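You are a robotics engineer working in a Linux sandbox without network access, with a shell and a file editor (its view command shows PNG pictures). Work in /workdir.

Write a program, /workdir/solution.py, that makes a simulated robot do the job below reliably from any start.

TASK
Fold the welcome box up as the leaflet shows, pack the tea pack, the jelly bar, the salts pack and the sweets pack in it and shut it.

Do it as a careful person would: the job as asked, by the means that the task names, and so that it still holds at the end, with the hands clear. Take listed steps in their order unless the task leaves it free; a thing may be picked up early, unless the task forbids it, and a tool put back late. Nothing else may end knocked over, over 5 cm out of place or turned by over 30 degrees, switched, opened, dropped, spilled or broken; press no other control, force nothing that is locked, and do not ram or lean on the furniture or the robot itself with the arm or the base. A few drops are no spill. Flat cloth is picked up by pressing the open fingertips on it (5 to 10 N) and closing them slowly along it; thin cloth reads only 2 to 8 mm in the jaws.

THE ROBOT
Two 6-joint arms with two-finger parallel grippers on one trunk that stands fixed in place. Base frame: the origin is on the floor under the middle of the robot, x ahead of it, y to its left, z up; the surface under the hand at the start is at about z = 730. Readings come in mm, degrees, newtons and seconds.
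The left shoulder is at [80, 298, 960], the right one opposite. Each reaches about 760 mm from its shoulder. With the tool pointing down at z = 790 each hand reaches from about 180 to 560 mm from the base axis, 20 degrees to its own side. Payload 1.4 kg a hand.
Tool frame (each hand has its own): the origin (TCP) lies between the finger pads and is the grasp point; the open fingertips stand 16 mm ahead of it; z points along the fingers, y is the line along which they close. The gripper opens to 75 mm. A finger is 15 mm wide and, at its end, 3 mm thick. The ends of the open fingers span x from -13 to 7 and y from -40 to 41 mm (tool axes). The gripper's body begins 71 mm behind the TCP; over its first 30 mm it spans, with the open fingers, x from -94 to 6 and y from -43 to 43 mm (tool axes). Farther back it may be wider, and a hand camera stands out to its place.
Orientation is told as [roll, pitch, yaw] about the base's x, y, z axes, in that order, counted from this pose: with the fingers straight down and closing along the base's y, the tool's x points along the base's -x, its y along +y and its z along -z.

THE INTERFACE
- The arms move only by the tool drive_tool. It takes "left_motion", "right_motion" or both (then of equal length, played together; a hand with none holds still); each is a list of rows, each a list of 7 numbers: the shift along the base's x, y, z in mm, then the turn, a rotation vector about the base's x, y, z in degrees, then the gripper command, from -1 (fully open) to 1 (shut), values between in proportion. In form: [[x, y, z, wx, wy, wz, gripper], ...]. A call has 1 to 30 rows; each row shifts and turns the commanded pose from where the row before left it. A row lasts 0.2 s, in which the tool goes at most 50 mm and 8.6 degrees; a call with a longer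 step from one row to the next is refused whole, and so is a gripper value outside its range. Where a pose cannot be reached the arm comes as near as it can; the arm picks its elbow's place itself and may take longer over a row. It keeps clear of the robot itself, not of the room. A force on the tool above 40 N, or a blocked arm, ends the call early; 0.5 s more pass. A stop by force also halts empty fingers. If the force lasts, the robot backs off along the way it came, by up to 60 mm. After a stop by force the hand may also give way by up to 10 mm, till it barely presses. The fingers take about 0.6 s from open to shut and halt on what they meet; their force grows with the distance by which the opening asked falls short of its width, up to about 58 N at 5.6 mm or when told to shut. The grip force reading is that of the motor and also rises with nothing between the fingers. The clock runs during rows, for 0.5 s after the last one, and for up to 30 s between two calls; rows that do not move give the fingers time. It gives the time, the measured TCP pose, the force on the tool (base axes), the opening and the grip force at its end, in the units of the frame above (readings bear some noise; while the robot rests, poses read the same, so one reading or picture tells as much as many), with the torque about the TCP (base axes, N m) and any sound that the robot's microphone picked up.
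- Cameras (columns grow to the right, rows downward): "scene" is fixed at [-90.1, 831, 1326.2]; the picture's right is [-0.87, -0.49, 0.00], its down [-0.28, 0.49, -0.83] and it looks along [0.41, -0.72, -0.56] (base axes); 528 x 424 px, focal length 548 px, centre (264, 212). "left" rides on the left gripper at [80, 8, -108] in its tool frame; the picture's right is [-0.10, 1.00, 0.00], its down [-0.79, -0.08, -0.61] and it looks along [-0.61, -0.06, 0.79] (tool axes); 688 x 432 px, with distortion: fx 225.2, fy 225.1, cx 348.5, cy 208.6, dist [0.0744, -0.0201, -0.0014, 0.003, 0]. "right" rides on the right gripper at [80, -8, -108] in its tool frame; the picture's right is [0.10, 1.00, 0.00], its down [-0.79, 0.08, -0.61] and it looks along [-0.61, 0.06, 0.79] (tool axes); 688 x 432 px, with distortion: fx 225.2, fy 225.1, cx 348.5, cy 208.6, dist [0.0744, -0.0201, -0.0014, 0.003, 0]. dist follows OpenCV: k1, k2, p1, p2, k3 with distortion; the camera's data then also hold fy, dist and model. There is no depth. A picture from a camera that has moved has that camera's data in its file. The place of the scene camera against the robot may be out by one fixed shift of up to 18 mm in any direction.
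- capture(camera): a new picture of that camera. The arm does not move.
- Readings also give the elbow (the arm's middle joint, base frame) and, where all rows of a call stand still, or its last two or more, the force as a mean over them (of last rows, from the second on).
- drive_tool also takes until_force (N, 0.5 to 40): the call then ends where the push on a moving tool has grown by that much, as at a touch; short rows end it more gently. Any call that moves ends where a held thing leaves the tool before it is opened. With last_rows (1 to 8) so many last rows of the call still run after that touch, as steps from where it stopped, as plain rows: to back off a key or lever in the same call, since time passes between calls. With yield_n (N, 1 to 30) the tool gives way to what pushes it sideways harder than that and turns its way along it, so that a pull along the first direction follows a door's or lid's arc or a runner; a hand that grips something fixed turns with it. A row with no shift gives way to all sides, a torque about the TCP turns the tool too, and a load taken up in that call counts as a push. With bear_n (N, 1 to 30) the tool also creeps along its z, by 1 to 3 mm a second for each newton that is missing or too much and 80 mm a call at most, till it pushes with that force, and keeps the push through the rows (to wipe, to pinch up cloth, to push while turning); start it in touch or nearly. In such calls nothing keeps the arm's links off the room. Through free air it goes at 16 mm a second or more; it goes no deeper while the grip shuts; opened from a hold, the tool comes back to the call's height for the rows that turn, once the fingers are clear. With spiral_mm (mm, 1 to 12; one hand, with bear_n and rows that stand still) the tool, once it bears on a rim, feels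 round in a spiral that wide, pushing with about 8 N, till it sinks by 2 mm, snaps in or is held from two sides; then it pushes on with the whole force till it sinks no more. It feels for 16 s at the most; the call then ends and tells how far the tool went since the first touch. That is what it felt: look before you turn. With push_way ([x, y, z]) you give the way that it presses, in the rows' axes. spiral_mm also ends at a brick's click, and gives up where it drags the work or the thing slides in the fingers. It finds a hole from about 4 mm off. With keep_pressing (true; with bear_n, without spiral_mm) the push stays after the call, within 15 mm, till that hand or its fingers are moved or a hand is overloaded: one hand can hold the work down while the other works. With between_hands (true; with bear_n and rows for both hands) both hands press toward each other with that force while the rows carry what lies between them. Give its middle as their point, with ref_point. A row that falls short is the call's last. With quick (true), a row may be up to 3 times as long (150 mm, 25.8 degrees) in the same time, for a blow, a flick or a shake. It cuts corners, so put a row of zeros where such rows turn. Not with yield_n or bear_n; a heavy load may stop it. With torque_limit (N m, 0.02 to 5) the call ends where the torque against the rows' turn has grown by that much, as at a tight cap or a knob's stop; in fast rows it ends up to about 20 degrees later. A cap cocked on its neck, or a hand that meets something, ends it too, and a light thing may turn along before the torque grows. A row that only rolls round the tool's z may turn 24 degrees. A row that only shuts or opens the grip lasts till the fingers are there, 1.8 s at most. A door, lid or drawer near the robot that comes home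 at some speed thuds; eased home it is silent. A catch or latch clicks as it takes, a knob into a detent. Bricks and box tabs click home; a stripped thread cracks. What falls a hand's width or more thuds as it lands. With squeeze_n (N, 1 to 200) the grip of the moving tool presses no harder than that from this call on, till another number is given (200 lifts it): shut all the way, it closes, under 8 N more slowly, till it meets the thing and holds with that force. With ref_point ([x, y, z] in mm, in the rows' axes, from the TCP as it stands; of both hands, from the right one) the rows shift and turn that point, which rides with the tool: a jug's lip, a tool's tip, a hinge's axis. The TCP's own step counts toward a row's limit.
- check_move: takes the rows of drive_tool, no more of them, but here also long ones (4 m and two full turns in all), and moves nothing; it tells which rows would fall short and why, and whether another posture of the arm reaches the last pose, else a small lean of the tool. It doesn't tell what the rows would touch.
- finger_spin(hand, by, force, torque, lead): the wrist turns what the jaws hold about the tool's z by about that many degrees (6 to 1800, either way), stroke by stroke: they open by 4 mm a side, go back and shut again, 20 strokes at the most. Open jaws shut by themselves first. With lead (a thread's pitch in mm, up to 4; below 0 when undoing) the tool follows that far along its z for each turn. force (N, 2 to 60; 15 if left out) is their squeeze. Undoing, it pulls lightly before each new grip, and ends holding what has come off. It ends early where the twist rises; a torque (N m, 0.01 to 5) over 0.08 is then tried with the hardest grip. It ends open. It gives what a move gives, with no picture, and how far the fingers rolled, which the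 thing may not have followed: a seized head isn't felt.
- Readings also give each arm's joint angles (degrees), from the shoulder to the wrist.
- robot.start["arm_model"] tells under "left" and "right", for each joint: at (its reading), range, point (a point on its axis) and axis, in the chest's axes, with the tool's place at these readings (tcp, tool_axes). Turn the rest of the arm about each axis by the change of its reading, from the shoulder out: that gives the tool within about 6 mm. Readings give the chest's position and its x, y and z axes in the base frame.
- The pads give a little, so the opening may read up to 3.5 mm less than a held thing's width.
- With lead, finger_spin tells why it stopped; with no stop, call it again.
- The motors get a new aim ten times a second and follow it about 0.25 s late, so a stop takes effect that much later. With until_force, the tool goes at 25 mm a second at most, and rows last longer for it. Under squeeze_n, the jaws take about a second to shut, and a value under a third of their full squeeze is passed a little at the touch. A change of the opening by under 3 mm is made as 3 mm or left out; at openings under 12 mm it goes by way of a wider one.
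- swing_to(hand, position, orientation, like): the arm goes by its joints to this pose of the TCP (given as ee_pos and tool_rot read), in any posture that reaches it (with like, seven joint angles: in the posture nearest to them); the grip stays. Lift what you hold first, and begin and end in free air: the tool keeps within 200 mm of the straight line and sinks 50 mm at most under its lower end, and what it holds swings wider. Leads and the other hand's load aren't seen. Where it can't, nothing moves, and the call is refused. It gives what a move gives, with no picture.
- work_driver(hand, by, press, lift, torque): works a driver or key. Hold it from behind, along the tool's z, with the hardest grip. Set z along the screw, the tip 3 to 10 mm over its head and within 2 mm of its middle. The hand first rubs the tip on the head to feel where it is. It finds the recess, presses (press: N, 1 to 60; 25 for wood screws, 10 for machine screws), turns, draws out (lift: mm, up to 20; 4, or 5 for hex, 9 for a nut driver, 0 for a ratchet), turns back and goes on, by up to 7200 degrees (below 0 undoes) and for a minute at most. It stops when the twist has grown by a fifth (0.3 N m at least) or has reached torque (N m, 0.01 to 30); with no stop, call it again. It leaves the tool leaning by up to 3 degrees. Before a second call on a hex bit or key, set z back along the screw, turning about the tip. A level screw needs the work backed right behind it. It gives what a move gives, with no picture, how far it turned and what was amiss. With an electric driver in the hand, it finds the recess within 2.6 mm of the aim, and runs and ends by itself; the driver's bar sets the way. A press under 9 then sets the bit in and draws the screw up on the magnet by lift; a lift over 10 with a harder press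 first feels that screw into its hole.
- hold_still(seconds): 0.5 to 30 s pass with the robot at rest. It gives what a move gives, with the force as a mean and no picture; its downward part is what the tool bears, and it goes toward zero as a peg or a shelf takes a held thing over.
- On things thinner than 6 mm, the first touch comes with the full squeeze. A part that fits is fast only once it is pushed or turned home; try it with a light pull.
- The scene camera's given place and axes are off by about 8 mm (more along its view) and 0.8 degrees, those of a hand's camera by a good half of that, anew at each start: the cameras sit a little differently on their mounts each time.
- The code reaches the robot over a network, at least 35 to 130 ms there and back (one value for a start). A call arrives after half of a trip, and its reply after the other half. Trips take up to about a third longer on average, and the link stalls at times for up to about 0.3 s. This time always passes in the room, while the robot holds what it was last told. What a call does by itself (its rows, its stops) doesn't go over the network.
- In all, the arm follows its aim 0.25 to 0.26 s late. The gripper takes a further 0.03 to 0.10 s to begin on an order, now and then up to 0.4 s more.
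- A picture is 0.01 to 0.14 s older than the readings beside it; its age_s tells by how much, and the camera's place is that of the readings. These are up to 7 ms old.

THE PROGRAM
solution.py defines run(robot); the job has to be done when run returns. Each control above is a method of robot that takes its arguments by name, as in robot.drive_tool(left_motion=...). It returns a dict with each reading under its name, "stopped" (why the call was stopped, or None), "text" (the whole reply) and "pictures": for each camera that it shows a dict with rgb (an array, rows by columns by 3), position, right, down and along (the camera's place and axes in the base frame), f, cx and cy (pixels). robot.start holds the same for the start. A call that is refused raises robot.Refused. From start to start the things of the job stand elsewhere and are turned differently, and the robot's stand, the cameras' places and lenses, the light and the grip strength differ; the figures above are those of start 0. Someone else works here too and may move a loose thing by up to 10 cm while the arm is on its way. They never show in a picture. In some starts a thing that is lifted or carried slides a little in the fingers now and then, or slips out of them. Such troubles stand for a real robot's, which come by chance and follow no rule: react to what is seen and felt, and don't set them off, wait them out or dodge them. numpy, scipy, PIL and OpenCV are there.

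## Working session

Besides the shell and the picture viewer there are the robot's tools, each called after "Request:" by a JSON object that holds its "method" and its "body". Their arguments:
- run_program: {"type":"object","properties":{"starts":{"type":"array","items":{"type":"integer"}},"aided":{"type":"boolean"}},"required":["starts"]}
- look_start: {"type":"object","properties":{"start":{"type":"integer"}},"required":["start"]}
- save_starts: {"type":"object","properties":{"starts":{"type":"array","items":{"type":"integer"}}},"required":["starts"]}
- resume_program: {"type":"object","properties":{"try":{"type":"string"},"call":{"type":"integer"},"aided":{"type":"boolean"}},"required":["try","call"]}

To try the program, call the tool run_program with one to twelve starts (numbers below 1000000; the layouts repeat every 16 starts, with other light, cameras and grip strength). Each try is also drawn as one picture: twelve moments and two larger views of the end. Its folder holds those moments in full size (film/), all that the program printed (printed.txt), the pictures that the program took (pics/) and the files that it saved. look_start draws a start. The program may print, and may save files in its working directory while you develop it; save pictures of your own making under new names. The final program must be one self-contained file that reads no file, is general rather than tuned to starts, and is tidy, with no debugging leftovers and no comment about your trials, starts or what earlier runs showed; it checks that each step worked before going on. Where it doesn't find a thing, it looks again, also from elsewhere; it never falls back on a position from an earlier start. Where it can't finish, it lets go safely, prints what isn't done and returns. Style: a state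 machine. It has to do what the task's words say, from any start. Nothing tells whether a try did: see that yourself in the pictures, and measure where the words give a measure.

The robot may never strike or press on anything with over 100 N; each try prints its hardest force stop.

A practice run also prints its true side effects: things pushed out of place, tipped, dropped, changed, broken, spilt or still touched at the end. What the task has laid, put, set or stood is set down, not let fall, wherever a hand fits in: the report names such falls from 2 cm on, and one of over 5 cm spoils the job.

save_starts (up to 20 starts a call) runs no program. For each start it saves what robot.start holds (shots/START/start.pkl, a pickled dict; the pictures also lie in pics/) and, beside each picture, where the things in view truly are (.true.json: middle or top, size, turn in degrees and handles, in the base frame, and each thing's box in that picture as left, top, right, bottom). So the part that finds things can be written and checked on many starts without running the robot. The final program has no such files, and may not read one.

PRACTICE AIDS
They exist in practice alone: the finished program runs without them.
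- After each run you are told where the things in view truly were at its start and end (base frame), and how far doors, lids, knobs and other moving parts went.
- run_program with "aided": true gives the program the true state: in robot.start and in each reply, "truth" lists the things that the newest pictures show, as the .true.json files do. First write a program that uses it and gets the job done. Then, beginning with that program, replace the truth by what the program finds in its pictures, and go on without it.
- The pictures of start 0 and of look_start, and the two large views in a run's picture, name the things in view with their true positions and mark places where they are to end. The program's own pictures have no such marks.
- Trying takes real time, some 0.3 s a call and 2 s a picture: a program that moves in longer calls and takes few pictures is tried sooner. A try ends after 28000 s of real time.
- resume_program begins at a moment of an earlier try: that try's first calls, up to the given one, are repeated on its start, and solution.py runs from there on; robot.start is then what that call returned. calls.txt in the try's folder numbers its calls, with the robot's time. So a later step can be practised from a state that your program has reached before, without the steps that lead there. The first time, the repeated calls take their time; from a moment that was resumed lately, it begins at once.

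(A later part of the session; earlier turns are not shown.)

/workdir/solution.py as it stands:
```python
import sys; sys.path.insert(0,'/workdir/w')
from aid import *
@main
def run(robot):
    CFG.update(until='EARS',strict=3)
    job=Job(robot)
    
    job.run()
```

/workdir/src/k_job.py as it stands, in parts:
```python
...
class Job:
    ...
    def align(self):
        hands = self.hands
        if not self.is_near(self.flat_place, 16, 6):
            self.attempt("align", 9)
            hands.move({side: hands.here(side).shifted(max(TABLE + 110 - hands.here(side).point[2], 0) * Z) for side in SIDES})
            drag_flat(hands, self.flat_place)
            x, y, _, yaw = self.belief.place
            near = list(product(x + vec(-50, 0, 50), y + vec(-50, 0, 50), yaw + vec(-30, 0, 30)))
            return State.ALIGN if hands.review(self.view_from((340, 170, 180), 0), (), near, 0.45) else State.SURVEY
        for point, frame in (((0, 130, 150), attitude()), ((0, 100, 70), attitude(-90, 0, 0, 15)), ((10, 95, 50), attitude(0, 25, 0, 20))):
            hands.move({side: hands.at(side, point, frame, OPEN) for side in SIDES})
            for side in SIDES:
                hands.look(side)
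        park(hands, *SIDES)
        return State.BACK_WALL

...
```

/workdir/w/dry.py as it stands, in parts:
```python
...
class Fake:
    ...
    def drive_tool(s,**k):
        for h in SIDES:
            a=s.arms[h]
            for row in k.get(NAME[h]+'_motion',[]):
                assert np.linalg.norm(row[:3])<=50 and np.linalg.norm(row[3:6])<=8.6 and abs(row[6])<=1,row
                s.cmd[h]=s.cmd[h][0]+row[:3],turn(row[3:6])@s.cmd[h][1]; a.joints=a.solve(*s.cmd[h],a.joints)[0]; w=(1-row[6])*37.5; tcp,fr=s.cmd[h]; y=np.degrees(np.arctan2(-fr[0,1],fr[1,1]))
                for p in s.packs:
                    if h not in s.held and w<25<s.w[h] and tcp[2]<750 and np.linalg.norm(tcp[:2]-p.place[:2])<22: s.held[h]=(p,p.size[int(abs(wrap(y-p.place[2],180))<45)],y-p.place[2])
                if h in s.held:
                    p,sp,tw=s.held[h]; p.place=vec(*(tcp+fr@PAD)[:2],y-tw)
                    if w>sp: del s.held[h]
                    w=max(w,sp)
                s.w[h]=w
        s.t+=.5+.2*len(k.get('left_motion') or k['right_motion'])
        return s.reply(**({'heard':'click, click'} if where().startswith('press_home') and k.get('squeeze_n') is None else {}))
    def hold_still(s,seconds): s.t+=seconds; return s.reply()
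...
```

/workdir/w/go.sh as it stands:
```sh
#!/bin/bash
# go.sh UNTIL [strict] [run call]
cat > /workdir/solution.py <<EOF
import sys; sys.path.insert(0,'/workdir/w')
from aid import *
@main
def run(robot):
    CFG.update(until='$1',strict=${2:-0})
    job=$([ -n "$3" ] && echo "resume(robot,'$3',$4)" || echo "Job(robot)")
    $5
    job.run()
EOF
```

```bash
cd /workdir; cat src/f_hold.py src/g_walls.py src/h_sides.py
```

```text
# ----------------------------------------------------------------------------- holding and dragging the carton

HOME = vec(368, 0, 0)


def parked(hands, side, width=60):
    return hands.at(side, (-25, 215, 130), attitude(0, 15, 0, 10), width)


def beside(hands, side, width=0):
    return hands.at(side, (-28, 185, 135), attitude(-80, 12), width)


def park(hands, *sides):
    hands.move({side: parked(hands, side) for side in sides})


def hold_down(hands, side, spot=(-15, 28), force=15, ahead=0, out=8, drift=0):
    """Press on the base with the shut fingers."""
    def pose(z, push=(0, 0, 0)):
        return hands.at(side, (*spot, z), attitude(-90, 25, ahead, out), 0, push=push)

    hands.move({side: [beside(hands, side), pose(110)]})
    hands.look(side)
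    hands.move({side: pose(25)}, speed=130)
    hands.move({side: [pose(0), pose(CARD, (0, drift, -force))]}, speed=80)


def let_go(hands, side):
    goal = hands.goal[side]
    hands.move({side: [goal.shifted(), goal.shifted(105 * Z)]}, speed=120)
    hands.move({side: [beside(hands, side, 40), parked(hands, side)]})


def carry(hands, target, steps):
    """Move the believed carton step by step to target = (x, y, yaw), yielding the share of the way."""
    start = hands.belief.place[[0, 1, 3]]
    for share in np.arange(1, steps + 1) / steps:
        hands.belief.place[[0, 1, 3]] = start + (target - start) * share
        yield share


def drag(hands, target, spots, force=4):
    """Press on two spots of the carton and slide it to target = (x, y, yaw)."""
    belief, start = hands.belief, hands.belief.place[[0, 1, 3]]

    def pose(side, place, z, frame):
        return Goal(vec(*place[:2], TABLE + z) + turn(place[2] * Z) @ vec(*spots[side], 0), frame, 0)

    frames = {}
    for side in SIDES:
        choices = [attitude(side * yaw, pitch, 0, side * 8) for yaw, pitch in ((0, 25), (0, 12), (-80, 20), (-15, 38))]
        frames[side] = next((frame for frame in choices if hands.reaches(
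            side, pose(side, start, 100, frame), pose(side, start, 0, frame), pose(side, target, 0, frame))), choices[0])
    hands.move({side: pose(side, start, 110, frames[side]) for side in SIDES})
    for side in SIDES:
        hands.look(side)
    start = belief.place[[0, 1, 3]]
    hands.move({side: pose(side, start, 25, frames[side]) for side in SIDES})
    hands.move({side: [pose(side, start, 0, frames[side]), pose(side, start, 1, frames[side]).shifted(push=-force * Z)]
                for side in SIDES}, speed=80)
    first_miss, paths = {side: hands.miss(side) for side in SIDES}, {side: [] for side in SIDES}
    for _ in carry(hands, target, 3):
        for side in SIDES:
            goal = pose(side, belief.place[[0, 1, 3]], 1, frames[side])
            way = goal.point - hands.goal[side].point
            paths[side].append(goal.shifted(push=force * (0.45 * way / max(np.linalg.norm(way), 5) - Z)))
    hands.move(paths, speed=80, rest=1)
    ends = {side: paths[side][-1] for side in SIDES}
    lag = {side: (first_miss[side] - hands.miss(side)) * (1, 1, 0) for side in SIDES}
    hands.move({side: ends[side].shifted(1.5 * lag[side], push=ends[side].push) for side in SIDES}, speed=80, rest=1)
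    hands.move({side: [hands.here(side).shifted(), hands.here(side).shifted(110 * Z)] for side in SIDES}, speed=140)


def drag_flat(hands, target):
    """One drag of the flat blank toward its target: a large turn is left till the blank is in its place."""
    start = hands.belief.place[[0, 1, 3]]
    shift, twist = target[:2] - start[:2], wrap(target[2] - start[2])
    twist = 0 if abs(twist) > 30 and np.linalg.norm(shift) > 45 else np.clip(twist, -50, 50)
    across = turn(-(start[2] + twist / 2) * Z)
    drag(hands, vec(*target[:2], start[2] + twist), {side: (across @ vec(-8, side * 92, 0))[:2] for side in SIDES})


def drag_tray(hands, target):
    drag(hands, target, {side: (-15, side * 55) for side in SIDES})


# ----------------------------------------------------------------------------- front wall, back wall and ears

WALL_NAME = {FRONT: "front", BACK: "back"}
EAR_NAME = {FRONT: "front ear", BACK: "back ear"}


def at_edge(hands, side, edge, width, inward, z, pitch, lean, push=0, press=0, yaw=0, anchor=TIP):
    """The outer finger at the edge of a flat panel, pushing inward and pressing down."""
    point = vec(edge[0] + TIP[0] - anchor[0], edge[1] - inward, z)
    return hands.at(side, point, attitude(yaw, pitch, 0, lean), width, 1, (0, -push, -press), anchor)


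def pry_up(hands, side, edge, width, push):
    """Lift a cut edge off the table with the heel of a finger, then slip the finger's tip under it."""
    def heel(inward, z, pitch=-6, push=0, press=0, yaw=-10):
        return at_edge(hands, side, edge, width, inward, z, pitch, 5, push, press, yaw, HEEL)

    hands.move({side: [heel(-40, 95, 5), heel(-10, 30)]})
    hands.look(side)
    hands.move({side: [heel(-10, 0), heel(-10, 0, press=2), heel(-2, 0, press=2), heel(0, 0, -6, push, 2),
                       heel(0, 3, -6, push), heel(0, 8, 10, push), heel(0, 10, 25, push)]}, speed=60)
    hands.move({side: [heel(0, 10, 25, push, yaw=4), at_edge(hands, side, edge, width, 0, 0, 25, 8, push, 1.5, 4)]}, speed=60)


def wall_axes(end, angle):
    """Directions up a wall and away from its inner face."""
    return vec(end * cosd(angle), 0, sind(angle)), vec(-end * sind(angle), 0, cosd(angle))


def on_ear(hands, side, end, wall, ear, slant, width=0, sense=1, back=0, press=0, lift=0, finger=0, spot=(30, 17)):
    """The fingers on either face of an ear, slanting from its tip toward its wall's top."""
    up, inward = wall_axes(end, wall)
    along = Y * cosd(ear) + inward * sind(ear)
    z, x = -(cosd(slant) * along + sind(slant) * up), sense * (sind(slant) * along - cosd(slant) * up)
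    point = vec(BASE_X * end, 90.5, CARD / 2) + spot[0] * up + spot[1] * along - back * z
    return hands.at(side, point, np.array([x, np.cross(z, x), z]).T, width, finger, lift * inward - press * Z, MID)


def lift_by_ear(hands, side, end, slant):
    """Pinch the ear of a flat wall and lift that wall to 42 degrees, while the other hand holds the base."""
    hold_down(hands, -side, *(((-30, 35), 17, -10, 10, 1.5) if end == BACK else ((-25, 35), 17, 0, 10)))
    edge, first_slant = (78 if end == BACK else -91, 140.5), 0 if end == BACK else 25
    pry_up(hands, side, edge, 60, 5)
    hands.move({side: [at_edge(hands, side, edge, 60, *key) for key in
                       ((3, 1, 15, 30, 3, 0.5), (15, 3, 5 + first_slant / 3, 57, 2), (27, 4, first_slant, 57, 1))]}, speed=70)

    def pose(wall, width, **more):
        return on_ear(hands, side, end, wall, 33, np.interp(wall, (0, 42), (first_slant, slant)), width, end, **more)

    hands.move({side: [pose(0, width, finger=end) for width in (45, 30, 15, 4)]}, speed=25, rest=1)
    hands.move({side: [pose(wall, 4, lift=0.5 + wall / 13) for wall in (10, 20, 30, 42)]}, speed=60, rest=2)
    hands.move({side: [pose(42, 0, lift=3.5), pose(42, 0)]}, speed=60)
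    let_go(hands, -side)
    hands.move({-side: parked(hands, -side).shifted(-side * 45 * Y)})


def pinch_ear(hands, side, end, wall, ear):
    """Pinch the ear of a wall that is part way up."""
    hands.move({side: on_ear(hands, side, end, wall, ear, 44, 50, back=70)})
    hands.look(side)
    hands.move({side: on_ear(hands, side, end, wall, ear, 44, 50)}, speed=80)
    hands.move({side: [on_ear(hands, side, end, wall, ear, 44, width) for width in (30, 15, 0)]}, rest=1)


def bend_over(hands, side, end, wall, ear, bend_place, rest_place):
    """Bend a wall by its pinched ear as far as it goes, so that it springs back to about upright."""
    def pose(wall, ear=-3, **more):
        return on_ear(hands, side, end, wall, ear, 44, **more)

    for share in carry(hands, bend_place, 3):
        hands.move({side: pose(wall + (100 - wall) * share, np.interp(share, (0, 0.7), (ear, -4)), press=1.5 * share)},
                   speed=80, spin=30)
    hands.move({side: [pose(angle, press=np.interp(angle, (90, 150), (1, 3))) for angle in (113, 126, 139, 152)]},
               speed=80, spin=30)
    hands.wait(4)
    hands.move({side: [pose(angle) for angle in (135, 117, 100)]}, spin=35)
    hands.move({side: [pose(100 - 18 * share) for share in carry(hands, rest_place, 2)]}, speed=80, spin=30)
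    hands.move({side: [pose(82, width=30), pose(82, width=30, back=60)]})
    hands.belief.expect(WALL_NAME[end], 80, 7)


def tip_up_front(hands, side):
    """Bend the flat front wall far enough for its ear to be pinched the other way round."""
    def pose(wall, **more):
        return on_ear(hands, side, FRONT, wall, 33, 37, sense=FRONT, **more)

    lift_by_ear(hands, side, FRONT, 37)
    hands.move({side: [pose(42 + 44 * share, press=1.5 * share) for share in carry(hands, vec(385, 0, 0), 3)]},
               speed=70, spin=30)
    hands.wait(3)
    hands.move({side: [pose(86 - 38 * share) for share in carry(hands, vec(408, 0, 0), 3)]}, spin=30)
    hands.move({side: [pose(48, width=30), pose(48, width=30, back=50)]})
    hands.belief.expect("front", 50, 7)
    hands.belief.expect(("front ear", side), 15, 7)


def fold_ear(hands, side, end, top=146):
    """Sweep an ear inward with the shut fingers, well past square."""
    up, inward = wall_axes(end, hands.belief.angle(WALL_NAME[end]))

    def pose(ear, push=0, above=0, radius=38):
        along, ahead = Y * cosd(ear) + inward * sind(ear), inward * cosd(ear) - Y * sind(ear)
        point = vec(BASE_X * end, 90.5, CARD / 2 + above) + 27 * up + radius * along
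        if end == BACK:
            frame = attitude(0, np.interp(ear, (0, 90), (28, 34)), 0, np.interp(ear, (20, 140), (46, 18)))
            return hands.at(side, point - (3 + 4 * abs(cosd(ear))) * ahead, frame, 0, 0, push * ahead, MID)
        frame = attitude(-90, np.interp(ear, (45, 100), (45, 40)), np.interp(ear, (0, 140), (-10, 14)))
        return hands.at(side, point - 4 * ahead, frame, 0, 0, push * ahead, HEEL)

    hands.move({side: pose(-15, 0, 45, 95)})
    hands.move({side: [pose(-20, 0, 8, 70), pose(-25, 0, 4)]}, speed=80)
    hands.move({side: [pose(ear, 0.3 + ear / 75) for ear in np.linspace(0, top, 9)]}, speed=70)
    hands.press_on(side, inward * cosd(top) - Y * sind(top))
    hands.wait(2)
    away = pose(66, 0, 35, 55).shifted(35 * side * turn(hands.belief.place[3] * Z)[:, 1])
    hands.move({side: [pose(ear) for ear in (119, 93, 66)] + [away]}, speed=100)
    hands.belief.expect((EAR_NAME[end], side), 81, 7)


# ----------------------------------------------------------------------------- side walls

def raise_side(hands, side):
    """Get a finger under a side wall and bend it up; it springs back to about 35 degrees."""
    edge = (-15, 209)

    def pose(angle, push=0, out=0):
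        ahead = vec(0, -sind(angle), cosd(angle))
        point = vec(edge[0], BASE_Y + 48 * cosd(angle) + out, 48 * sind(angle)) - 1.5 * ahead
        return hands.at(side, point, attitude(0, 25, 0, np.interp(angle, (25, 90), (54, 30))), 70, 1, push * ahead)

    if hands.belief.angle(("outer", side)) < 7:
        pry_up(hands, side, edge, 70, 4.5)
        keys = (0, 3, 25, 28, 3.5), (6, 5, 25, 54, 2), (45, 6, 25, 54, 1)
    else:
        keys = (-26, 70, 25, 54), (-16, 25, 25, 54), (-11, 7, 25, 54), (45, 7, 25, 54)
    hands.move({side: [at_edge(hands, side, edge, 70, *key) for key in keys]}, speed=70)
    hands.move({side: [pose(angle, 0.5 + angle / 50) for angle in np.linspace(15, 85, 5)]}, speed=70, rest=2)
    hands.move({side: [pose(55), pose(35), pose(30, out=60), pose(30, out=85).shifted(70 * Z)]}, speed=110)
    hands.belief.expect(("outer", side), 35, 7)


def stand_front(hands, side):
    """With one finger pressing on the base, close the other against the front wall till that is upright."""
    def pose(x, z, width, press=0):
        return hands.at(side, (x, 55, z), attitude(-90, 22, 4), width, 1, (0.2 * press, 0, -press))

    x = min(-4, OPEN - 8 - BASE_X - WALL * cosd(hands.belief.angle("front")))
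    hands.move({side: [beside(hands, side, OPEN), pose(x, 110, OPEN)]})
    hands.look(side)
    hands.move({side: pose(x, 22, OPEN)}, speed=110)
    hands.move({side: [pose(x + 3, 0, OPEN), pose(x + 3, CARD, OPEN, 15)]}, speed=80)
    for _ in range(2):
        x = hands.point(side)[0]
        if hands.arms[side].width > x + BASE_X + 0.5:
            hands.move({side: pose(x, CARD, x + BASE_X - 1.5, 15)}, speed=20, rest=2)
    hands.belief.expect("front", 87, 3)


def stand_back(hands, side):
    """Pinch the back ear, pull its wall upright and press the carton down by it."""
    def pose(wall, width=0, ear=84, above=0, press=0):
        up, inward = wall_axes(BACK, wall)
        point = vec(BASE_X, 90.5, above) + 20 * up + 30 * (Y * cosd(ear) + inward * sind(ear))
        frame = attitude(0, np.interp(wall, (55, 90), (22, 42)))
        return hands.at(side, point, frame, width, 0, (0.2 * press, 0, -press), MID)

    wall = hands.belief.angle("back")
    hands.move({side: pose(wall, 36, above=60).shifted(-25 * X)})
    hands.look(side)
    wall = hands.belief.angle("back")
    hands.move({side: [pose(wall, 36, above=30), pose(wall, 36)]}, speed=80)
    hands.move({side: pose(wall, 0, 88)}, rest=3, squeeze_n=45)
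    hands.move({side: [pose(angle, 0, 90, press=(angle - 55) / 10) for angle in np.linspace(wall, 90, 4)[1:]]}, speed=50)
    hands.move({side: pose(90, 0, 90, press=13)}, speed=70)
    hands.belief.expect("back", 90, 2)


def release_front(hands, side):
    goal = hands.goal[side]
    hands.move({side: hands.here(side, goal.anchor)}, speed=100)
    spot = hands.point(side)
    hands.move({side: [hands.at(side, spot + vec(-4, 0, z), attitude(-90, 22, 4), 72, 1) for z in (8, 110)]}, speed=120)
    hands.move({side: [beside(hands, side, 70), parked(hands, side)]})


def release_pinch(hands, side):
    """Take the push off, then open and lift."""
    goal = hands.goal[side]
    hands.move({side: goal.shifted((hands.miss(side)[2] + 1) * Z)}, speed=100)
    goal = hands.goal[side]
    hands.move({side: goal.shifted(width=36)}, rest=1, squeeze_n=200)
    hands.move({side: goal.shifted(90 * Z - 20 * X, width=36)}, speed=100)
    park(hands, side)


def on_side_wall(hands, side, z, width=0, press=0):
    return hands.at(side, (-18, 90.5, z), attitude(0, 27), width, push=(0.2 * press, 0, -press))


def roll_side(hands, side):
    """The inner finger rolls the inner wall over the ears, while the outer finger backs the outer wall."""
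    def on_inner_wall(outer, top, inner, radius, off):
        def way(angle):
            return vec(cosd(angle), sind(angle))
        return (vec(BASE_Y, CARD / 2) + WALL * way(outer) + 5 * way(outer + top)
                + radius * way(outer + top + inner) + off * way(outer + top + inner - 90))

    def pose(point, lean, width, push=(0, 0), pitch=25, x=-15):
        return hands.at(side, (x, *point), attitude(0, pitch, 0, lean), width, -1, (0, *push))

    def key(outer, top, inner, lean, width, push, backing=94.5, inward=0):
        point, angle = on_inner_wall(outer, top, inner, 28, 1), outer + top + inner + 90
        width = (backing - point[0]) / cosd(lean) if width is None else width
        return pose(point, lean, width, (push * cosd(angle) - inward, push * sind(angle)))

    hands.move({side: [pose((215, 100), 55, 30, pitch=15, x=0), pose((200, 44), 58, 0, pitch=15, x=0)]})
    hands.move({side: pose(on_inner_wall(36, 0, 0, 32, 14), 58, 0, pitch=20, x=0)}, speed=100)
    hands.move({side: [key(51, 0, 0, 52, 0, 0.3), key(68, 2, 2, 40, 0, 0.6), key(74, 2, 2, 34, 40, 0.6)]}, speed=70)
    hands.move({side: [key(88, 5, 4, 32, 40, 1.2), key(91, 14, 10, 30, 40, 3), key(91, 30, 12, 26, 42, 3.2)]}, speed=70)
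    for step in ((90, 48, 11, 24, None, 3, 101, 0.3), (90, 66, 11, 26, None, 3.2, 98, 0.6),
                 (90, 82, 12, 26, None, 3.4, 96, 0.8), (90, 95, 14, 24, None, 3.8, 95, 0.8),
                 (90, 90, 35, 16, None, 3.5, 94.5, 0.5), (90, 88, 55, 7, None, 2.8), (90, 88, 72, 0, None, 2),
                 (90, 88, 84, 0, None, 1)):
        hands.move({side: key(*step)}, speed=50)


def press_home(hands, side):
    """Pinch the doubled wall flat and stroke it down till its tabs click into their slots."""
    clicks = hands.clicks
    hands.move({side: on_side_wall(hands, side, 26)}, rest=5, squeeze_n=20)
    for squeeze in (20, 28, 28, 34):
        for _ in range(2):
            if hands.arms[side].width > 7.5:
                hands.move({side: [on_side_wall(hands, side, z, 18) for z in (hands.point(side)[2], 17)]}, speed=60)
                hands.move({side: on_side_wall(hands, side, 17)}, rest=4, squeeze_n=38)
        if hands.clicks == clicks and hands.point(side)[2] < 21:
            hands.move({side: [on_side_wall(hands, side, z, 12) for z in (hands.point(side)[2], 28)]}, speed=60)
        hands.move({side: on_side_wall(hands, side, 28 if hands.clicks == clicks else 20)}, rest=3, squeeze_n=squeeze)
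        for z, press in ((28, 0.8 * squeeze), (20, min(1.1 * squeeze, 30))):
            if hands.clicks < clicks + 2:
                hands.move({side: on_side_wall(hands, side, z, 0, press)}, speed=60, rest=1)
        hands.move({side: on_side_wall(hands, side, hands.point(side)[2], 0, 2)}, speed=100)
        if hands.clicks >= clicks + 2:
            break
    return hands.clicks > clicks


def clamp_side_wall(hands, side, pinched=False):
    """Hold the carton down by a locked side wall."""
    if not pinched:
        hands.move({side: on_side_wall(hands, side, 95, 50)})
        hands.look(side)
        hands.move({side: on_side_wall(hands, side, 22, 40)}, speed=90)
    z = hands.point(side)[2]
    hands.move({side: on_side_wall(hands, side, z)}, rest=3, squeeze_n=40)
    hands.move({side: on_side_wall(hands, side, z, 0, 14)}, speed=80)
```

```bash
cd /workdir; sed -i "s/if where().startswith('press_home')/if where2().startswith('press_home')/" w/dry.py; time timeout 550 python w/dry.py 1 DONE 13 2>&1 | tail -70 | cut -c1-200
```

```text
== start 13
# SURVEY calls 0-6 t=3 
# CLEAR calls 6-17 t=16 
# CLEAR calls 17-28 t=26 
    align:195 l:ARMbody/body=-34@1.0 r:ARMbody/body=-34@1.0
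# ALIGN calls 28-38 t=35 
    bend_over:75 r:cam/table=6@4.0
# BACK_WALL calls 38-68 t=86 
    lift_by_ear:52 r:web/table=-1@1.0 r:bod/table=-2@1.0 r:cam/table=5@1.0
# FRONT_WALL calls 68-94 t=131 
# FRONT_WALL calls 94-113 t=160 
# EARS calls 113-138 t=204 
# EARS calls 138-163 t=247 
    pry_up:20 l:web/LLW=0@2.0 l:bod/LLW=1@2.0
    pry_up:22 l:web/LLW=-1@5.3 l:bod/LLW=-7@5.0
    raise_side:20 l:tip/LFE=1@5.0
# SIDE_WALLS calls 163-184 t=280 
    hold_down:28 l:cam/LIW=3@1.0
    pry_up:20 r:web/RLW=0@2.0 r:bod/RLW=1@2.0
    pry_up:22 r:web/RLW=1@0.3 r:bod/RLW=-7@5.0
    raise_side:20 r:tip/RFE=2@5.0
# SIDE_WALLS calls 184-205 t=312 
    stand_back:54 l:tip/LOW=2@2.0
    stand_back:56 l:fin/LFE=3@3.0
    stand_back:57 l:fin/LFE=3@1.0
    release_front:63 r:tip/FW=-2@0.3 r:fin/FW=-8@0.3 r:web/FW=-4@1.0 r:tip/table=-20@1.0 r:cam/RIW=-11@1.0 r:motor/TF=1@0.3 r:fin/table=-6@1.0 r:fin/RFE=-6@1.0 r:fin/base=-3@1.0
    release_front:65 r:tip/table=-17@0.3 r:fin/table=-3@0.3 r:fin/base=-4@0.3 r:fin/RFE=-9@1.0 r:cam/RIW=-10@0.3
    release_pinch:72 l:tip/table=-15@1.0 l:fin/table=-4@1.0 l:bod/LFE=-7@1.0 l:fin/base=-4@1.0 l:web/LBE=-2@1.0 l:cam/table=6@1.0
    release_pinch:74 l:tip/table=-15@0.5 l:fin/table=-4@0.5 l:fin/base=-3@1.0 l:bod/LFE=-7@0.5 l:cam/table=6@0.5
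    release_pinch:75 l:tip/table=-4@0.1 l:bod/LFE=1@0.1
# LOCK calls 205-252 t=368 
# LOCK calls 252-289 t=407 
# PACK calls 289-313 t=430 
    stow:133 l:fin/LFE=2@1.0 l:fin/LWT=-1@1.0 l:fin/LIW=-1@1.0
    stow:134 l:fin/LWT=0@0.2 l:fin/LIW=0@0.2
# PACK calls 313-337 t=452 
While packing: the pack isn't in the fingers
# PACK calls 337-355 t=471 
While packing: the pack isn't in the fingers
# PACK calls 355-373 t=489 
While packing: the pack isn't in the fingers
# PACK calls 373-391 t=508 
While packing: the pack isn't in the fingers
# PACK calls 391-409 t=526 
While packing: the pack isn't in the fingers
# PACK calls 409-427 t=544 
While packing: the pack isn't in the fingers
# PACK calls 427-445 t=563 
While packing: the pack isn't in the fingers
# PACK calls 445-463 t=581 
Gave up: packing didn't work. Not done: packing; folding the lid's wings; shutting the lid
real	1m44.760s
user	2m13.971s
sys	0m0.711s
```

```bash
cd /workdir; cat src/e_things.py src/i_packing.py src/j_lid.py; bash w/go.sh EARS 3
```

```text
# ----------------------------------------------------------------------------- the packs and the leaflet

PACK_HEIGHT = 17.0
COMPASS = np.array([(cosd(angle), sind(angle)) for angle in range(0, 360, 15)])


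class Pack:
    """A pack: its look, where it was last seen (x, y, yaw), and how and where it goes into the carton."""

    def __init__(self, name, size, hues, saturation, side, lengthwise, berth, offset, pitch, lean):
        self.name, self.size, self.hues, self.saturation = name, vec(*size), hues, saturation
        self.side, self.lengthwise, self.berth = side, lengthwise, berth
        self.offset, self.pitch, self.lean = offset, pitch, lean
        self.place, self.doubt = None, np.inf

    def corners(self, place, heights=(0,)):
        return np.array([turn(place[2] * Z) @ vec(*(self.size / 2 * signs), TABLE + z) + vec(*place[:2], 0)
                         for z in heights for signs in product(SIDES, SIDES)])

    def distance(self, points):
        """Level distance of the nearest of these points from the pack."""
        local = (np.array(points)[:, :2] - self.place[:2]) @ turn(self.place[2] * Z)[:2, :2]
        return np.linalg.norm(np.maximum(np.abs(local) - self.size / 2, 0), axis=1).min()

    def blobs(self, picture):
        hue, saturation, value = np.moveaxis(cv2.cvtColor(picture.rgb / 255, cv2.COLOR_RGB2HSV), -1, 0)
        mask = (hue > self.hues[0]) & (hue < self.hues[1]) & (saturation > self.saturation) & (value > 0.22)
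        mask = cv2.morphologyEx(mask.astype(np.uint8), cv2.MORPH_OPEN, np.ones((2, 2)), anchor=(0, 0))
        labels, count = ndimage.label(cv2.morphologyEx(mask, cv2.MORPH_CLOSE, np.ones((5, 5))))
        areas = np.bincount(labels.ravel())
        return [np.argwhere(labels == label)[:, ::-1] - 1.0 for label in range(1, count + 1) if 70 < areas[label] < 30000]

    def find(self, picture):
        """Fit the pack's shape to the patches of its colour; returns its place and the doubt about it in mm."""
        best = None, np.inf
        for pixels in self.blobs(picture):
            middle = picture.on_level(pixels.mean(axis=0), TABLE + PACK_HEIGHT)[0]
            if not (130 < middle[0] < 760 and abs(middle[1]) < 660):
                continue
            extent, scale = (pixels @ COMPASS.T).max(axis=0) + 0.5, np.linalg.norm(picture.slopes(middle)[:, :2], -2)
            for heights, yaw in product(((PACK_HEIGHT,), (0, PACK_HEIGHT)), (0, 60, 120)):
                fit = least_squares(lambda place: (picture.project(self.corners(place, heights)) @ COMPASS.T).max(axis=0) - extent,
                                    vec(*middle[:2], yaw), diff_step=1e-4, max_nfev=12)
                doubt = (np.sqrt(np.mean(fit.fun ** 2)) + 0.5) / scale
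                if doubt < min(best[1], 9):
                    best = fit.x, doubt
        return best

    def spot(self, pictures, doubt_limit=np.inf):
        """Look for the pack anew in these pictures; False if none shows it well enough."""
        place, doubt = min((self.find(picture) for picture in pictures), key=lambda found: found[1])
        if doubt < doubt_limit:
            before = 0 if self.place is None else self.place[2]
            self.place, self.doubt = vec(*place[:2], before + wrap(place[2] - before, 180)), doubt
        return doubt < doubt_limit


def all_packs():
    """In the order of packing."""
    return [Pack("jelly bar", (72, 30), (295, 352), 0.2, LEFT, False, (4, 9.5), 0, 30, 0),
            Pack("tea pack", (68, 42), (80, 135), 0.2, LEFT, False, (4, 52), 0, 30, -6),
            Pack("sweets pack", (56, 36), (44, 66), 0.42, RIGHT, True, (-19, 43), 8, 24, -3),
            Pack("salts pack", (62, 40), (188, 225), 0.22, RIGHT, True, (25, 43), -8, 35, -6)]


def leaflet_points(picture):
    """Points of the table that the white leaflet stands on or hides."""
    top, bottom = picture.rgb.max(axis=-1), picture.rgb.min(axis=-1)
    white = cv2.morphologyEx(((bottom > 115) & (bottom > 0.83 * top)).astype(np.uint8), cv2.MORPH_OPEN, np.ones((3, 3)))
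    labels = ndimage.label(white)[0]
    large = white * (np.bincount(labels.ravel())[labels] > 250)
    pixels = np.argwhere(large[::2, ::2])[:, ::-1] * 2
    points = picture.on_level(np.vstack([pixels, (0, 0)]), TABLE)[:-1, :2]
    return np.unique(np.round(points[(points[:, 0] > 450) & (points[:, 0] < 850) & (np.abs(points[:, 1]) < 520)] / 8) * 8, axis=0)


# ----------------------------------------------------------------------------- packing

CARRY_HEIGHT = 26


class Grip:
    """How the jaws sit on a pack: along its length or across it, turned by twist against it."""

    def __init__(self, pack, lengthwise, twist, pitch, offset=0):
        self.side, self.twist, self.pitch, self.offset = pack.side, twist, pitch, offset
        self.span = pack.size[0 if lengthwise else 1]
        self.opening = min(OPEN, self.span + 24)

    def pose(self, place, lift, width=0):
        yaw = place[2] + self.twist
        point = vec(*place[:2], TABLE + PACK_HEIGHT / 2 + lift) + self.offset * turn(yaw * Z)[:, 0]
        return Goal(point, attitude(yaw, self.pitch), width, PAD)

    def fingertips(self, place):
        goal = self.pose(place, 0)
        return [goal.tcp + goal.frame @ vec(x, side * (self.opening / 2 + 4), 14) for x in (-14, 7) for side in SIDES]

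    def check(self, hands):
        if not -7 < hands.arms[self.side].width - self.span < 4:
            raise Interrupted("the pack isn't in the fingers")


def choose_grip(hands, pack, others, final):
    """A grip that the arm can take where the pack lies; a final one also suits the pack's berth."""
    if final:
        ways = [(pack.lengthwise, pack.pitch, pack.offset)]
    else:
        senses = {pack.lengthwise: True, False: True}
        ways = [(lengthwise, pitch, 0) for pitch in (25, 12, 36, 0, 45) for lengthwise in senses]
    outward = np.degrees(np.arctan2(pack.place[1] - pack.side * 298, pack.place[0] - 80))
    for lengthwise, pitch, offset in ways:
        first = wrap(pack.place[2] + 90 * lengthwise - outward, 180) + outward
        for yaw in (first, first - 180 * np.sign(first - outward)):
            grip = Grip(pack, lengthwise, yaw - pack.place[2], pitch, offset)
            room = all(other.distance(grip.fingertips(pack.place)) > 7 for other in others)
            if room and abs(yaw) < 125 and hands.reaches(pack.side, *(grip.pose(pack.place, z) for z in (70, 0))):
                return grip
    return None


def hover(hands, pack, goal):
    """Go above a pack and look at it; True if it lies where it was thought to."""
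    side, thought = pack.side, pack.place.copy()
    hands.move({side: goal})
    if not pack.spot([hands.look(side)]):
        pack.place = None
        raise Interrupted("a pack isn't where it was")
    return np.linalg.norm(pack.place[:2] - thought[:2]) < 22 and abs(pack.place[2] - thought[2]) < 12


def pick(hands, pack, others, final):
    """Take a pack; returns the grip, or None if there is none to be had."""
    side = pack.side
    for _ in range(4):
        grip = choose_grip(hands, pack, others, final)
        if grip is None:
            return None
        if hover(hands, pack, grip.pose(pack.place, 70, grip.opening)):
            break
    hands.move({side: grip.pose(pack.place, 24, grip.opening)}, speed=120)
    hands.settle(side)
    hands.move({side: grip.pose(pack.place, 0, grip.opening)}, speed=70)
    hands.settle(side, 2)
    hands.move({side: grip.pose(pack.place, 0)}, rest=3, squeeze_n=12)
    grip.check(hands)
    hands.move({side: grip.pose(pack.place, CARRY_HEIGHT)}, speed=100)
    grip.check(hands)
    return grip


def draw_nearer(hands, pack):
    """Press on a pack that can't be gripped where it lies, and slide it toward the middle of the hand's reach."""
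    side = pack.side
    way = vec(400, side * 340, 0) - vec(*pack.place[:2], 0)
    way *= min(1, 100 / np.linalg.norm(way))
    outward = np.degrees(np.arctan2(pack.place[1] - side * 298, pack.place[0] - 80))
    frame = attitude(outward, np.interp(pack.place[0], (280, 560), (0, 45)))

    def pose(lift, share=0, push=(0, 0, 0)):
        return Goal(vec(*pack.place[:2], TABLE + PACK_HEIGHT + lift) + share * way, frame, 16, push=push)

    hover(hands, pack, pose(60, 0.15))
    hands.move({side: [pose(20), pose(0), pose(0, 0, -3 * Z)]}, speed=80)
    hands.move({side: pose(0, 1, 1.2 * way / np.linalg.norm(way) - 3 * Z)}, speed=70, rest=1)
    hands.move({side: [pose(0, 1), pose(70, 1)]}, speed=120)
    pack.place[:2] += way[:2]
    pack.spot([hands.look(side)])


def set_aside(hands, pack, others, blocked):
    """Put a pack on a free spot at its side of the carton, turned to suit its final grip."""
    side, grip = pack.side, pick(hands, pack, others, final=False)
    if grip is None:
        return draw_nearer(hands, pack)
    spots = sorted(product(range(360, 481, 20), side * np.arange(330, 491, 20)),
                   key=lambda spot: np.linalg.norm(spot - pack.place[:2]) + abs(spot[1]))
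    spots = [spot for spot in spots if cdist([spot], blocked).min() > 70 and all(other.distance([spot]) > 62 for other in others)]
    yaw = 0 if grip.span == pack.size[0 if pack.lengthwise else 1] else -70 * side
    place = vec(*spots[0], yaw - grip.twist) if spots else pack.place
    hands.move({side: [grip.pose((pack.place + place) / 2, CARRY_HEIGHT), grip.pose(place, CARRY_HEIGHT)]})
    grip.check(hands)
    hands.move({side: grip.pose(place, -1)}, speed=60, rest=1)
    hands.move({side: grip.pose(place, 0, grip.opening)}, rest=1, squeeze_n=200)
    hands.move({side: grip.pose(place, 75, grip.opening)}, speed=140)
    pack.place = place


def stow(hands, pack, grip):
    """Carry a pack into its berth and set it down."""
    side = pack.side

    def pose(lift, width=0, spot=pack.berth, lean=pack.lean):
        point = spot[0] + pack.offset, spot[1], CARD + PACK_HEIGHT / 2 + lift
        return hands.at(side, point, attitude(0, pack.pitch, 0, lean), width, anchor=PAD)

    above = pack.berth[0] - 10, pack.berth[1]
    hands.move({side: pose(CARRY_HEIGHT, spot=(-15, 190), lean=0)})
    hands.look(side)
    grip.check(hands)
    hands.move({side: [pose(72, spot=(-15, 150), lean=0), pose(72, spot=above)]})
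    hands.look(side)
    hands.move({side: [pose(60), pose(22)]}, speed=100)
    hands.settle(side, 1)
    hands.move({side: pose(0)}, speed=50, rest=1)
    width = hands.arms[side].width + 7
    hands.move({side: pose(0.5, width)}, rest=2, squeeze_n=200)
    hands.move({side: [pose(40, width), pose(105, width, above)]}, speed=100)
    park(hands, side)


# ----------------------------------------------------------------------------- wings, tuck and lid

LID_LENGTH = 109.6


def lid_axes(hands, lid):
    """Middle of the lid's crease, and the directions up the lid and away from its inner face."""
    back = hands.belief.angle("back")
    return (vec(BASE_X, 0, CARD / 2) + WALL * wall_axes(BACK, back)[0], *wall_axes(BACK, back + lid))


def roll_wings(hands, top=120, rest=65):
    """Pinch both wings and bend them in by turns, each hand holding the carton for the other."""
    crease, up, inward = lid_axes(hands, hands.belief.angle("lid"))
    first = {side: hands.belief.angle(("wing", side)) for side in SIDES}

    def pose(side, wing, width=0, back=0, press=0):
        along = Y * cosd(wing) + inward * sind(wing)
        z, x = -(up + along) * np.sqrt(0.5), (along - up) * np.sqrt(0.5)
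        point = crease + 85 * Y + 78 * up + 30 * along - back * z
        return hands.at(side, point, np.array([x, np.cross(z, x), z]).T, width, 0, -press * Z, MID)

    hands.move({side: pose(side, first[side], 50, 65) for side in SIDES})
    for side in SIDES:
        hands.look(side)
    hands.move({side: pose(side, first[side], 50) for side in SIDES}, speed=80)
    hands.move({side: [pose(side, first[side], width) for width in (25, 0)] for side in SIDES}, rest=1, squeeze_n=30)
    keys = [(first[LEFT], first[RIGHT]), (50, 50), (top, 50), (rest, rest), (rest - 10, top), (rest, rest)]
    for start, end in pairwise(keys):
        hands.move({side: [pose(side, wing, press=1) for wing in np.linspace(start[index], end[index], 5)[1:]]
                    for index, side in enumerate(SIDES)}, rest=3)
    hands.move({side: [pose(side, rest, 24), pose(side, rest, 24, 60)] for side in SIDES}, squeeze_n=200)
    for side in SIDES:
        hands.belief.expect(("wing", side), 62, 7)


def flatten_wings(hands, top=168):
    """From both sides at once, press the wings nearly flat against the lid, so that they spring back to square."""
    crease, up, inward = lid_axes(hands, hands.belief.angle("lid"))
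    first, root = np.mean([hands.belief.angle(("wing", side)) for side in SIDES]), crease + 85 * Y + 58 * up

    def pose(side, wing, push=0, out=0):
        point = root + 36 * (Y * cosd(wing) + inward * sind(wing)) + 1.5 * (Y * sind(wing) - inward * cosd(wing))
        width = root[0] - point[0] + np.interp(wing, (90, 130), (14, 1))
        return hands.at(side, point + out * Y, attitude(-90, 60), max(width, 0), -1, -push * sind(wing) * Y)

    hands.move({side: pose(side, first, 0, 70) for side in SIDES}, speed=140)
    for side in SIDES:
        hands.look(side)
    hands.move({side: pose(side, first, 0, 15) for side in SIDES}, speed=120)
    hands.move({side: [pose(side, wing, np.interp(wing, (first, 110), (1, 4))) for wing in np.linspace(first, top, 9)]
                for side in SIDES}, speed=60)
    hands.wait(2)
    hands.move({side: [pose(side, wing) for wing in np.linspace(top, 90, 4)] + [pose(side, 90, 0, 70)] for side in SIDES},
               speed=90)
    for side in SIDES:
        hands.belief.expect(("wing", side), 96, 7)


def on_tuck(hands, side, lid, tuck, roll, width=0, push=0, down=0, pull=0, away=0, off=0):
    """The rear finger on the back of the tuck flap, pushing that flap, down the lid and forward."""
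    crease, up, inward = lid_axes(hands, lid)
    along, face = lid_axes(hands, lid + tuck)[1:]
    frame = attitude(-90, 30, -roll)
    point = crease + LID_LENGTH * up + 35 * along + 4 * Y - away * frame[:, 2]
    point -= (CARD / 2 + off + 3 * max(0, -cosd(lid + tuck - roll))) * face
    return hands.at(side, point, frame, width, int(width < 45), push * face - down * up + pull * inward)


def on_lid(hands, side, lid, push=0, off=0, along=0, reach=45, y=14, ahead=12):
    """The shut fingers on the back of the lid."""
    crease, up, inward = lid_axes(hands, lid)
    point = crease + reach * up + y * Y - (1 + off + 3 * cosd(lid + ahead)) * inward
    return hands.at(side, point, attitude(-90, 28, ahead), 0, 0, push * inward + along * up)


def shut_lid(hands, side, top=110):
    """One hand folds the tuck and leads it in behind the front wall, while the other brings the lid down."""
    other, first = -side, hands.belief.angle("lid")
    hands.move({other: hands.at(other, (-10, 220, 170), attitude(0, 15), 60),
                side: hands.at(side, (0, 180, 250), attitude(-90, 40), 50)})
    hands.move({side: on_tuck(hands, side, first, 0, 0, 50, away=50)})
    hands.look(side)
    hands.move({side: on_tuck(hands, side, first, 0, 0, 50)}, speed=80)
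    hands.move({side: on_tuck(hands, side, first, 0, 0)}, rest=2, squeeze_n=45)
    hands.move({side: on_tuck(hands, side, first, 0, 0, down=7)}, speed=80)
    hands.move({side: [on_tuck(hands, side, 0, tuck, tuck, down=7) for tuck in np.linspace(0, 68, 7)[1:]]}, spin=35)
    keys = ((0, 78, 64, 8, 0, 7), (0, 90, 60, 13, 0, 7), (3, 102, 58, 20, 6, 0, 0.5), (5, top, 55, 40, 6, 0, 1.5),
            (12, top, 42, 40, 6, 0, 2), (20, top, 30, 40, 6, 0, 2))
    for pair in (keys[:2], keys[2:4], keys[4:]):
        hands.move({side: [on_tuck(hands, side, *key) for key in pair]}, speed=60, spin=25, squeeze_n=200)
    hands.move({other: [on_lid(hands, other, 20, off=20).shifted(other * 200 * Y + 30 * Z),
                        on_lid(hands, other, 20, off=30).shifted(other * 120 * Y), on_lid(hands, other, 20, off=20)]})
    hands.move({other: [on_lid(hands, other, 20), on_lid(hands, other, 20, 2)]}, speed=70)
    for lid in (32, 44, 55, 64, 73):
        hands.move({side: on_tuck(hands, side, lid, top, 24, 40, 6, pull=0.7),
                    other: on_lid(hands, other, lid, 3.5, along=2 * sind(lid))}, speed=60)
    hands.move({side: [on_tuck(hands, side, 73, 100, 24, 40), on_tuck(hands, side, 73, 100, 24, 40, off=20).shifted(10 * Z)],
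                other: [on_lid(hands, other, 75, 3)] * 2}, speed=80)
    hands.move({other: [on_lid(hands, other, 85, 6), on_lid(hands, other, 92, 12)]}, speed=60, rest=2)

    def near_front(push=0, off=0):
        return on_lid(hands, side, 92, push, off, reach=95, y=20, ahead=-20)

    hands.move({side: [near_front(off=35).shifted(-30 * X), near_front(off=25)]})
    hands.move({side: [near_front(), near_front(15)]}, speed=70, rest=2)
    hands.move({hand: [hands.goal[hand].shifted(), hands.goal[hand].shifted(80 * Z + hand * 30 * Y)] for hand in SIDES}, speed=80)
    hands.belief.expect("lid", 90, 5)
    hands.belief.expect("tuck", 90, 5)
```

```bash
cd /workdir; sed -i 's/((0, 100, 70), attitude(-90, 0, 0, 15))/((0, 135, 70), attitude(-90, 0, 0, 15))/' src/k_job.py; sed -i 's/w<25<s.w\[h\]/w<26<=s.w[h]/' w/dry.py; bash w/go.sh EARS 3
```

```text
(no output)
```

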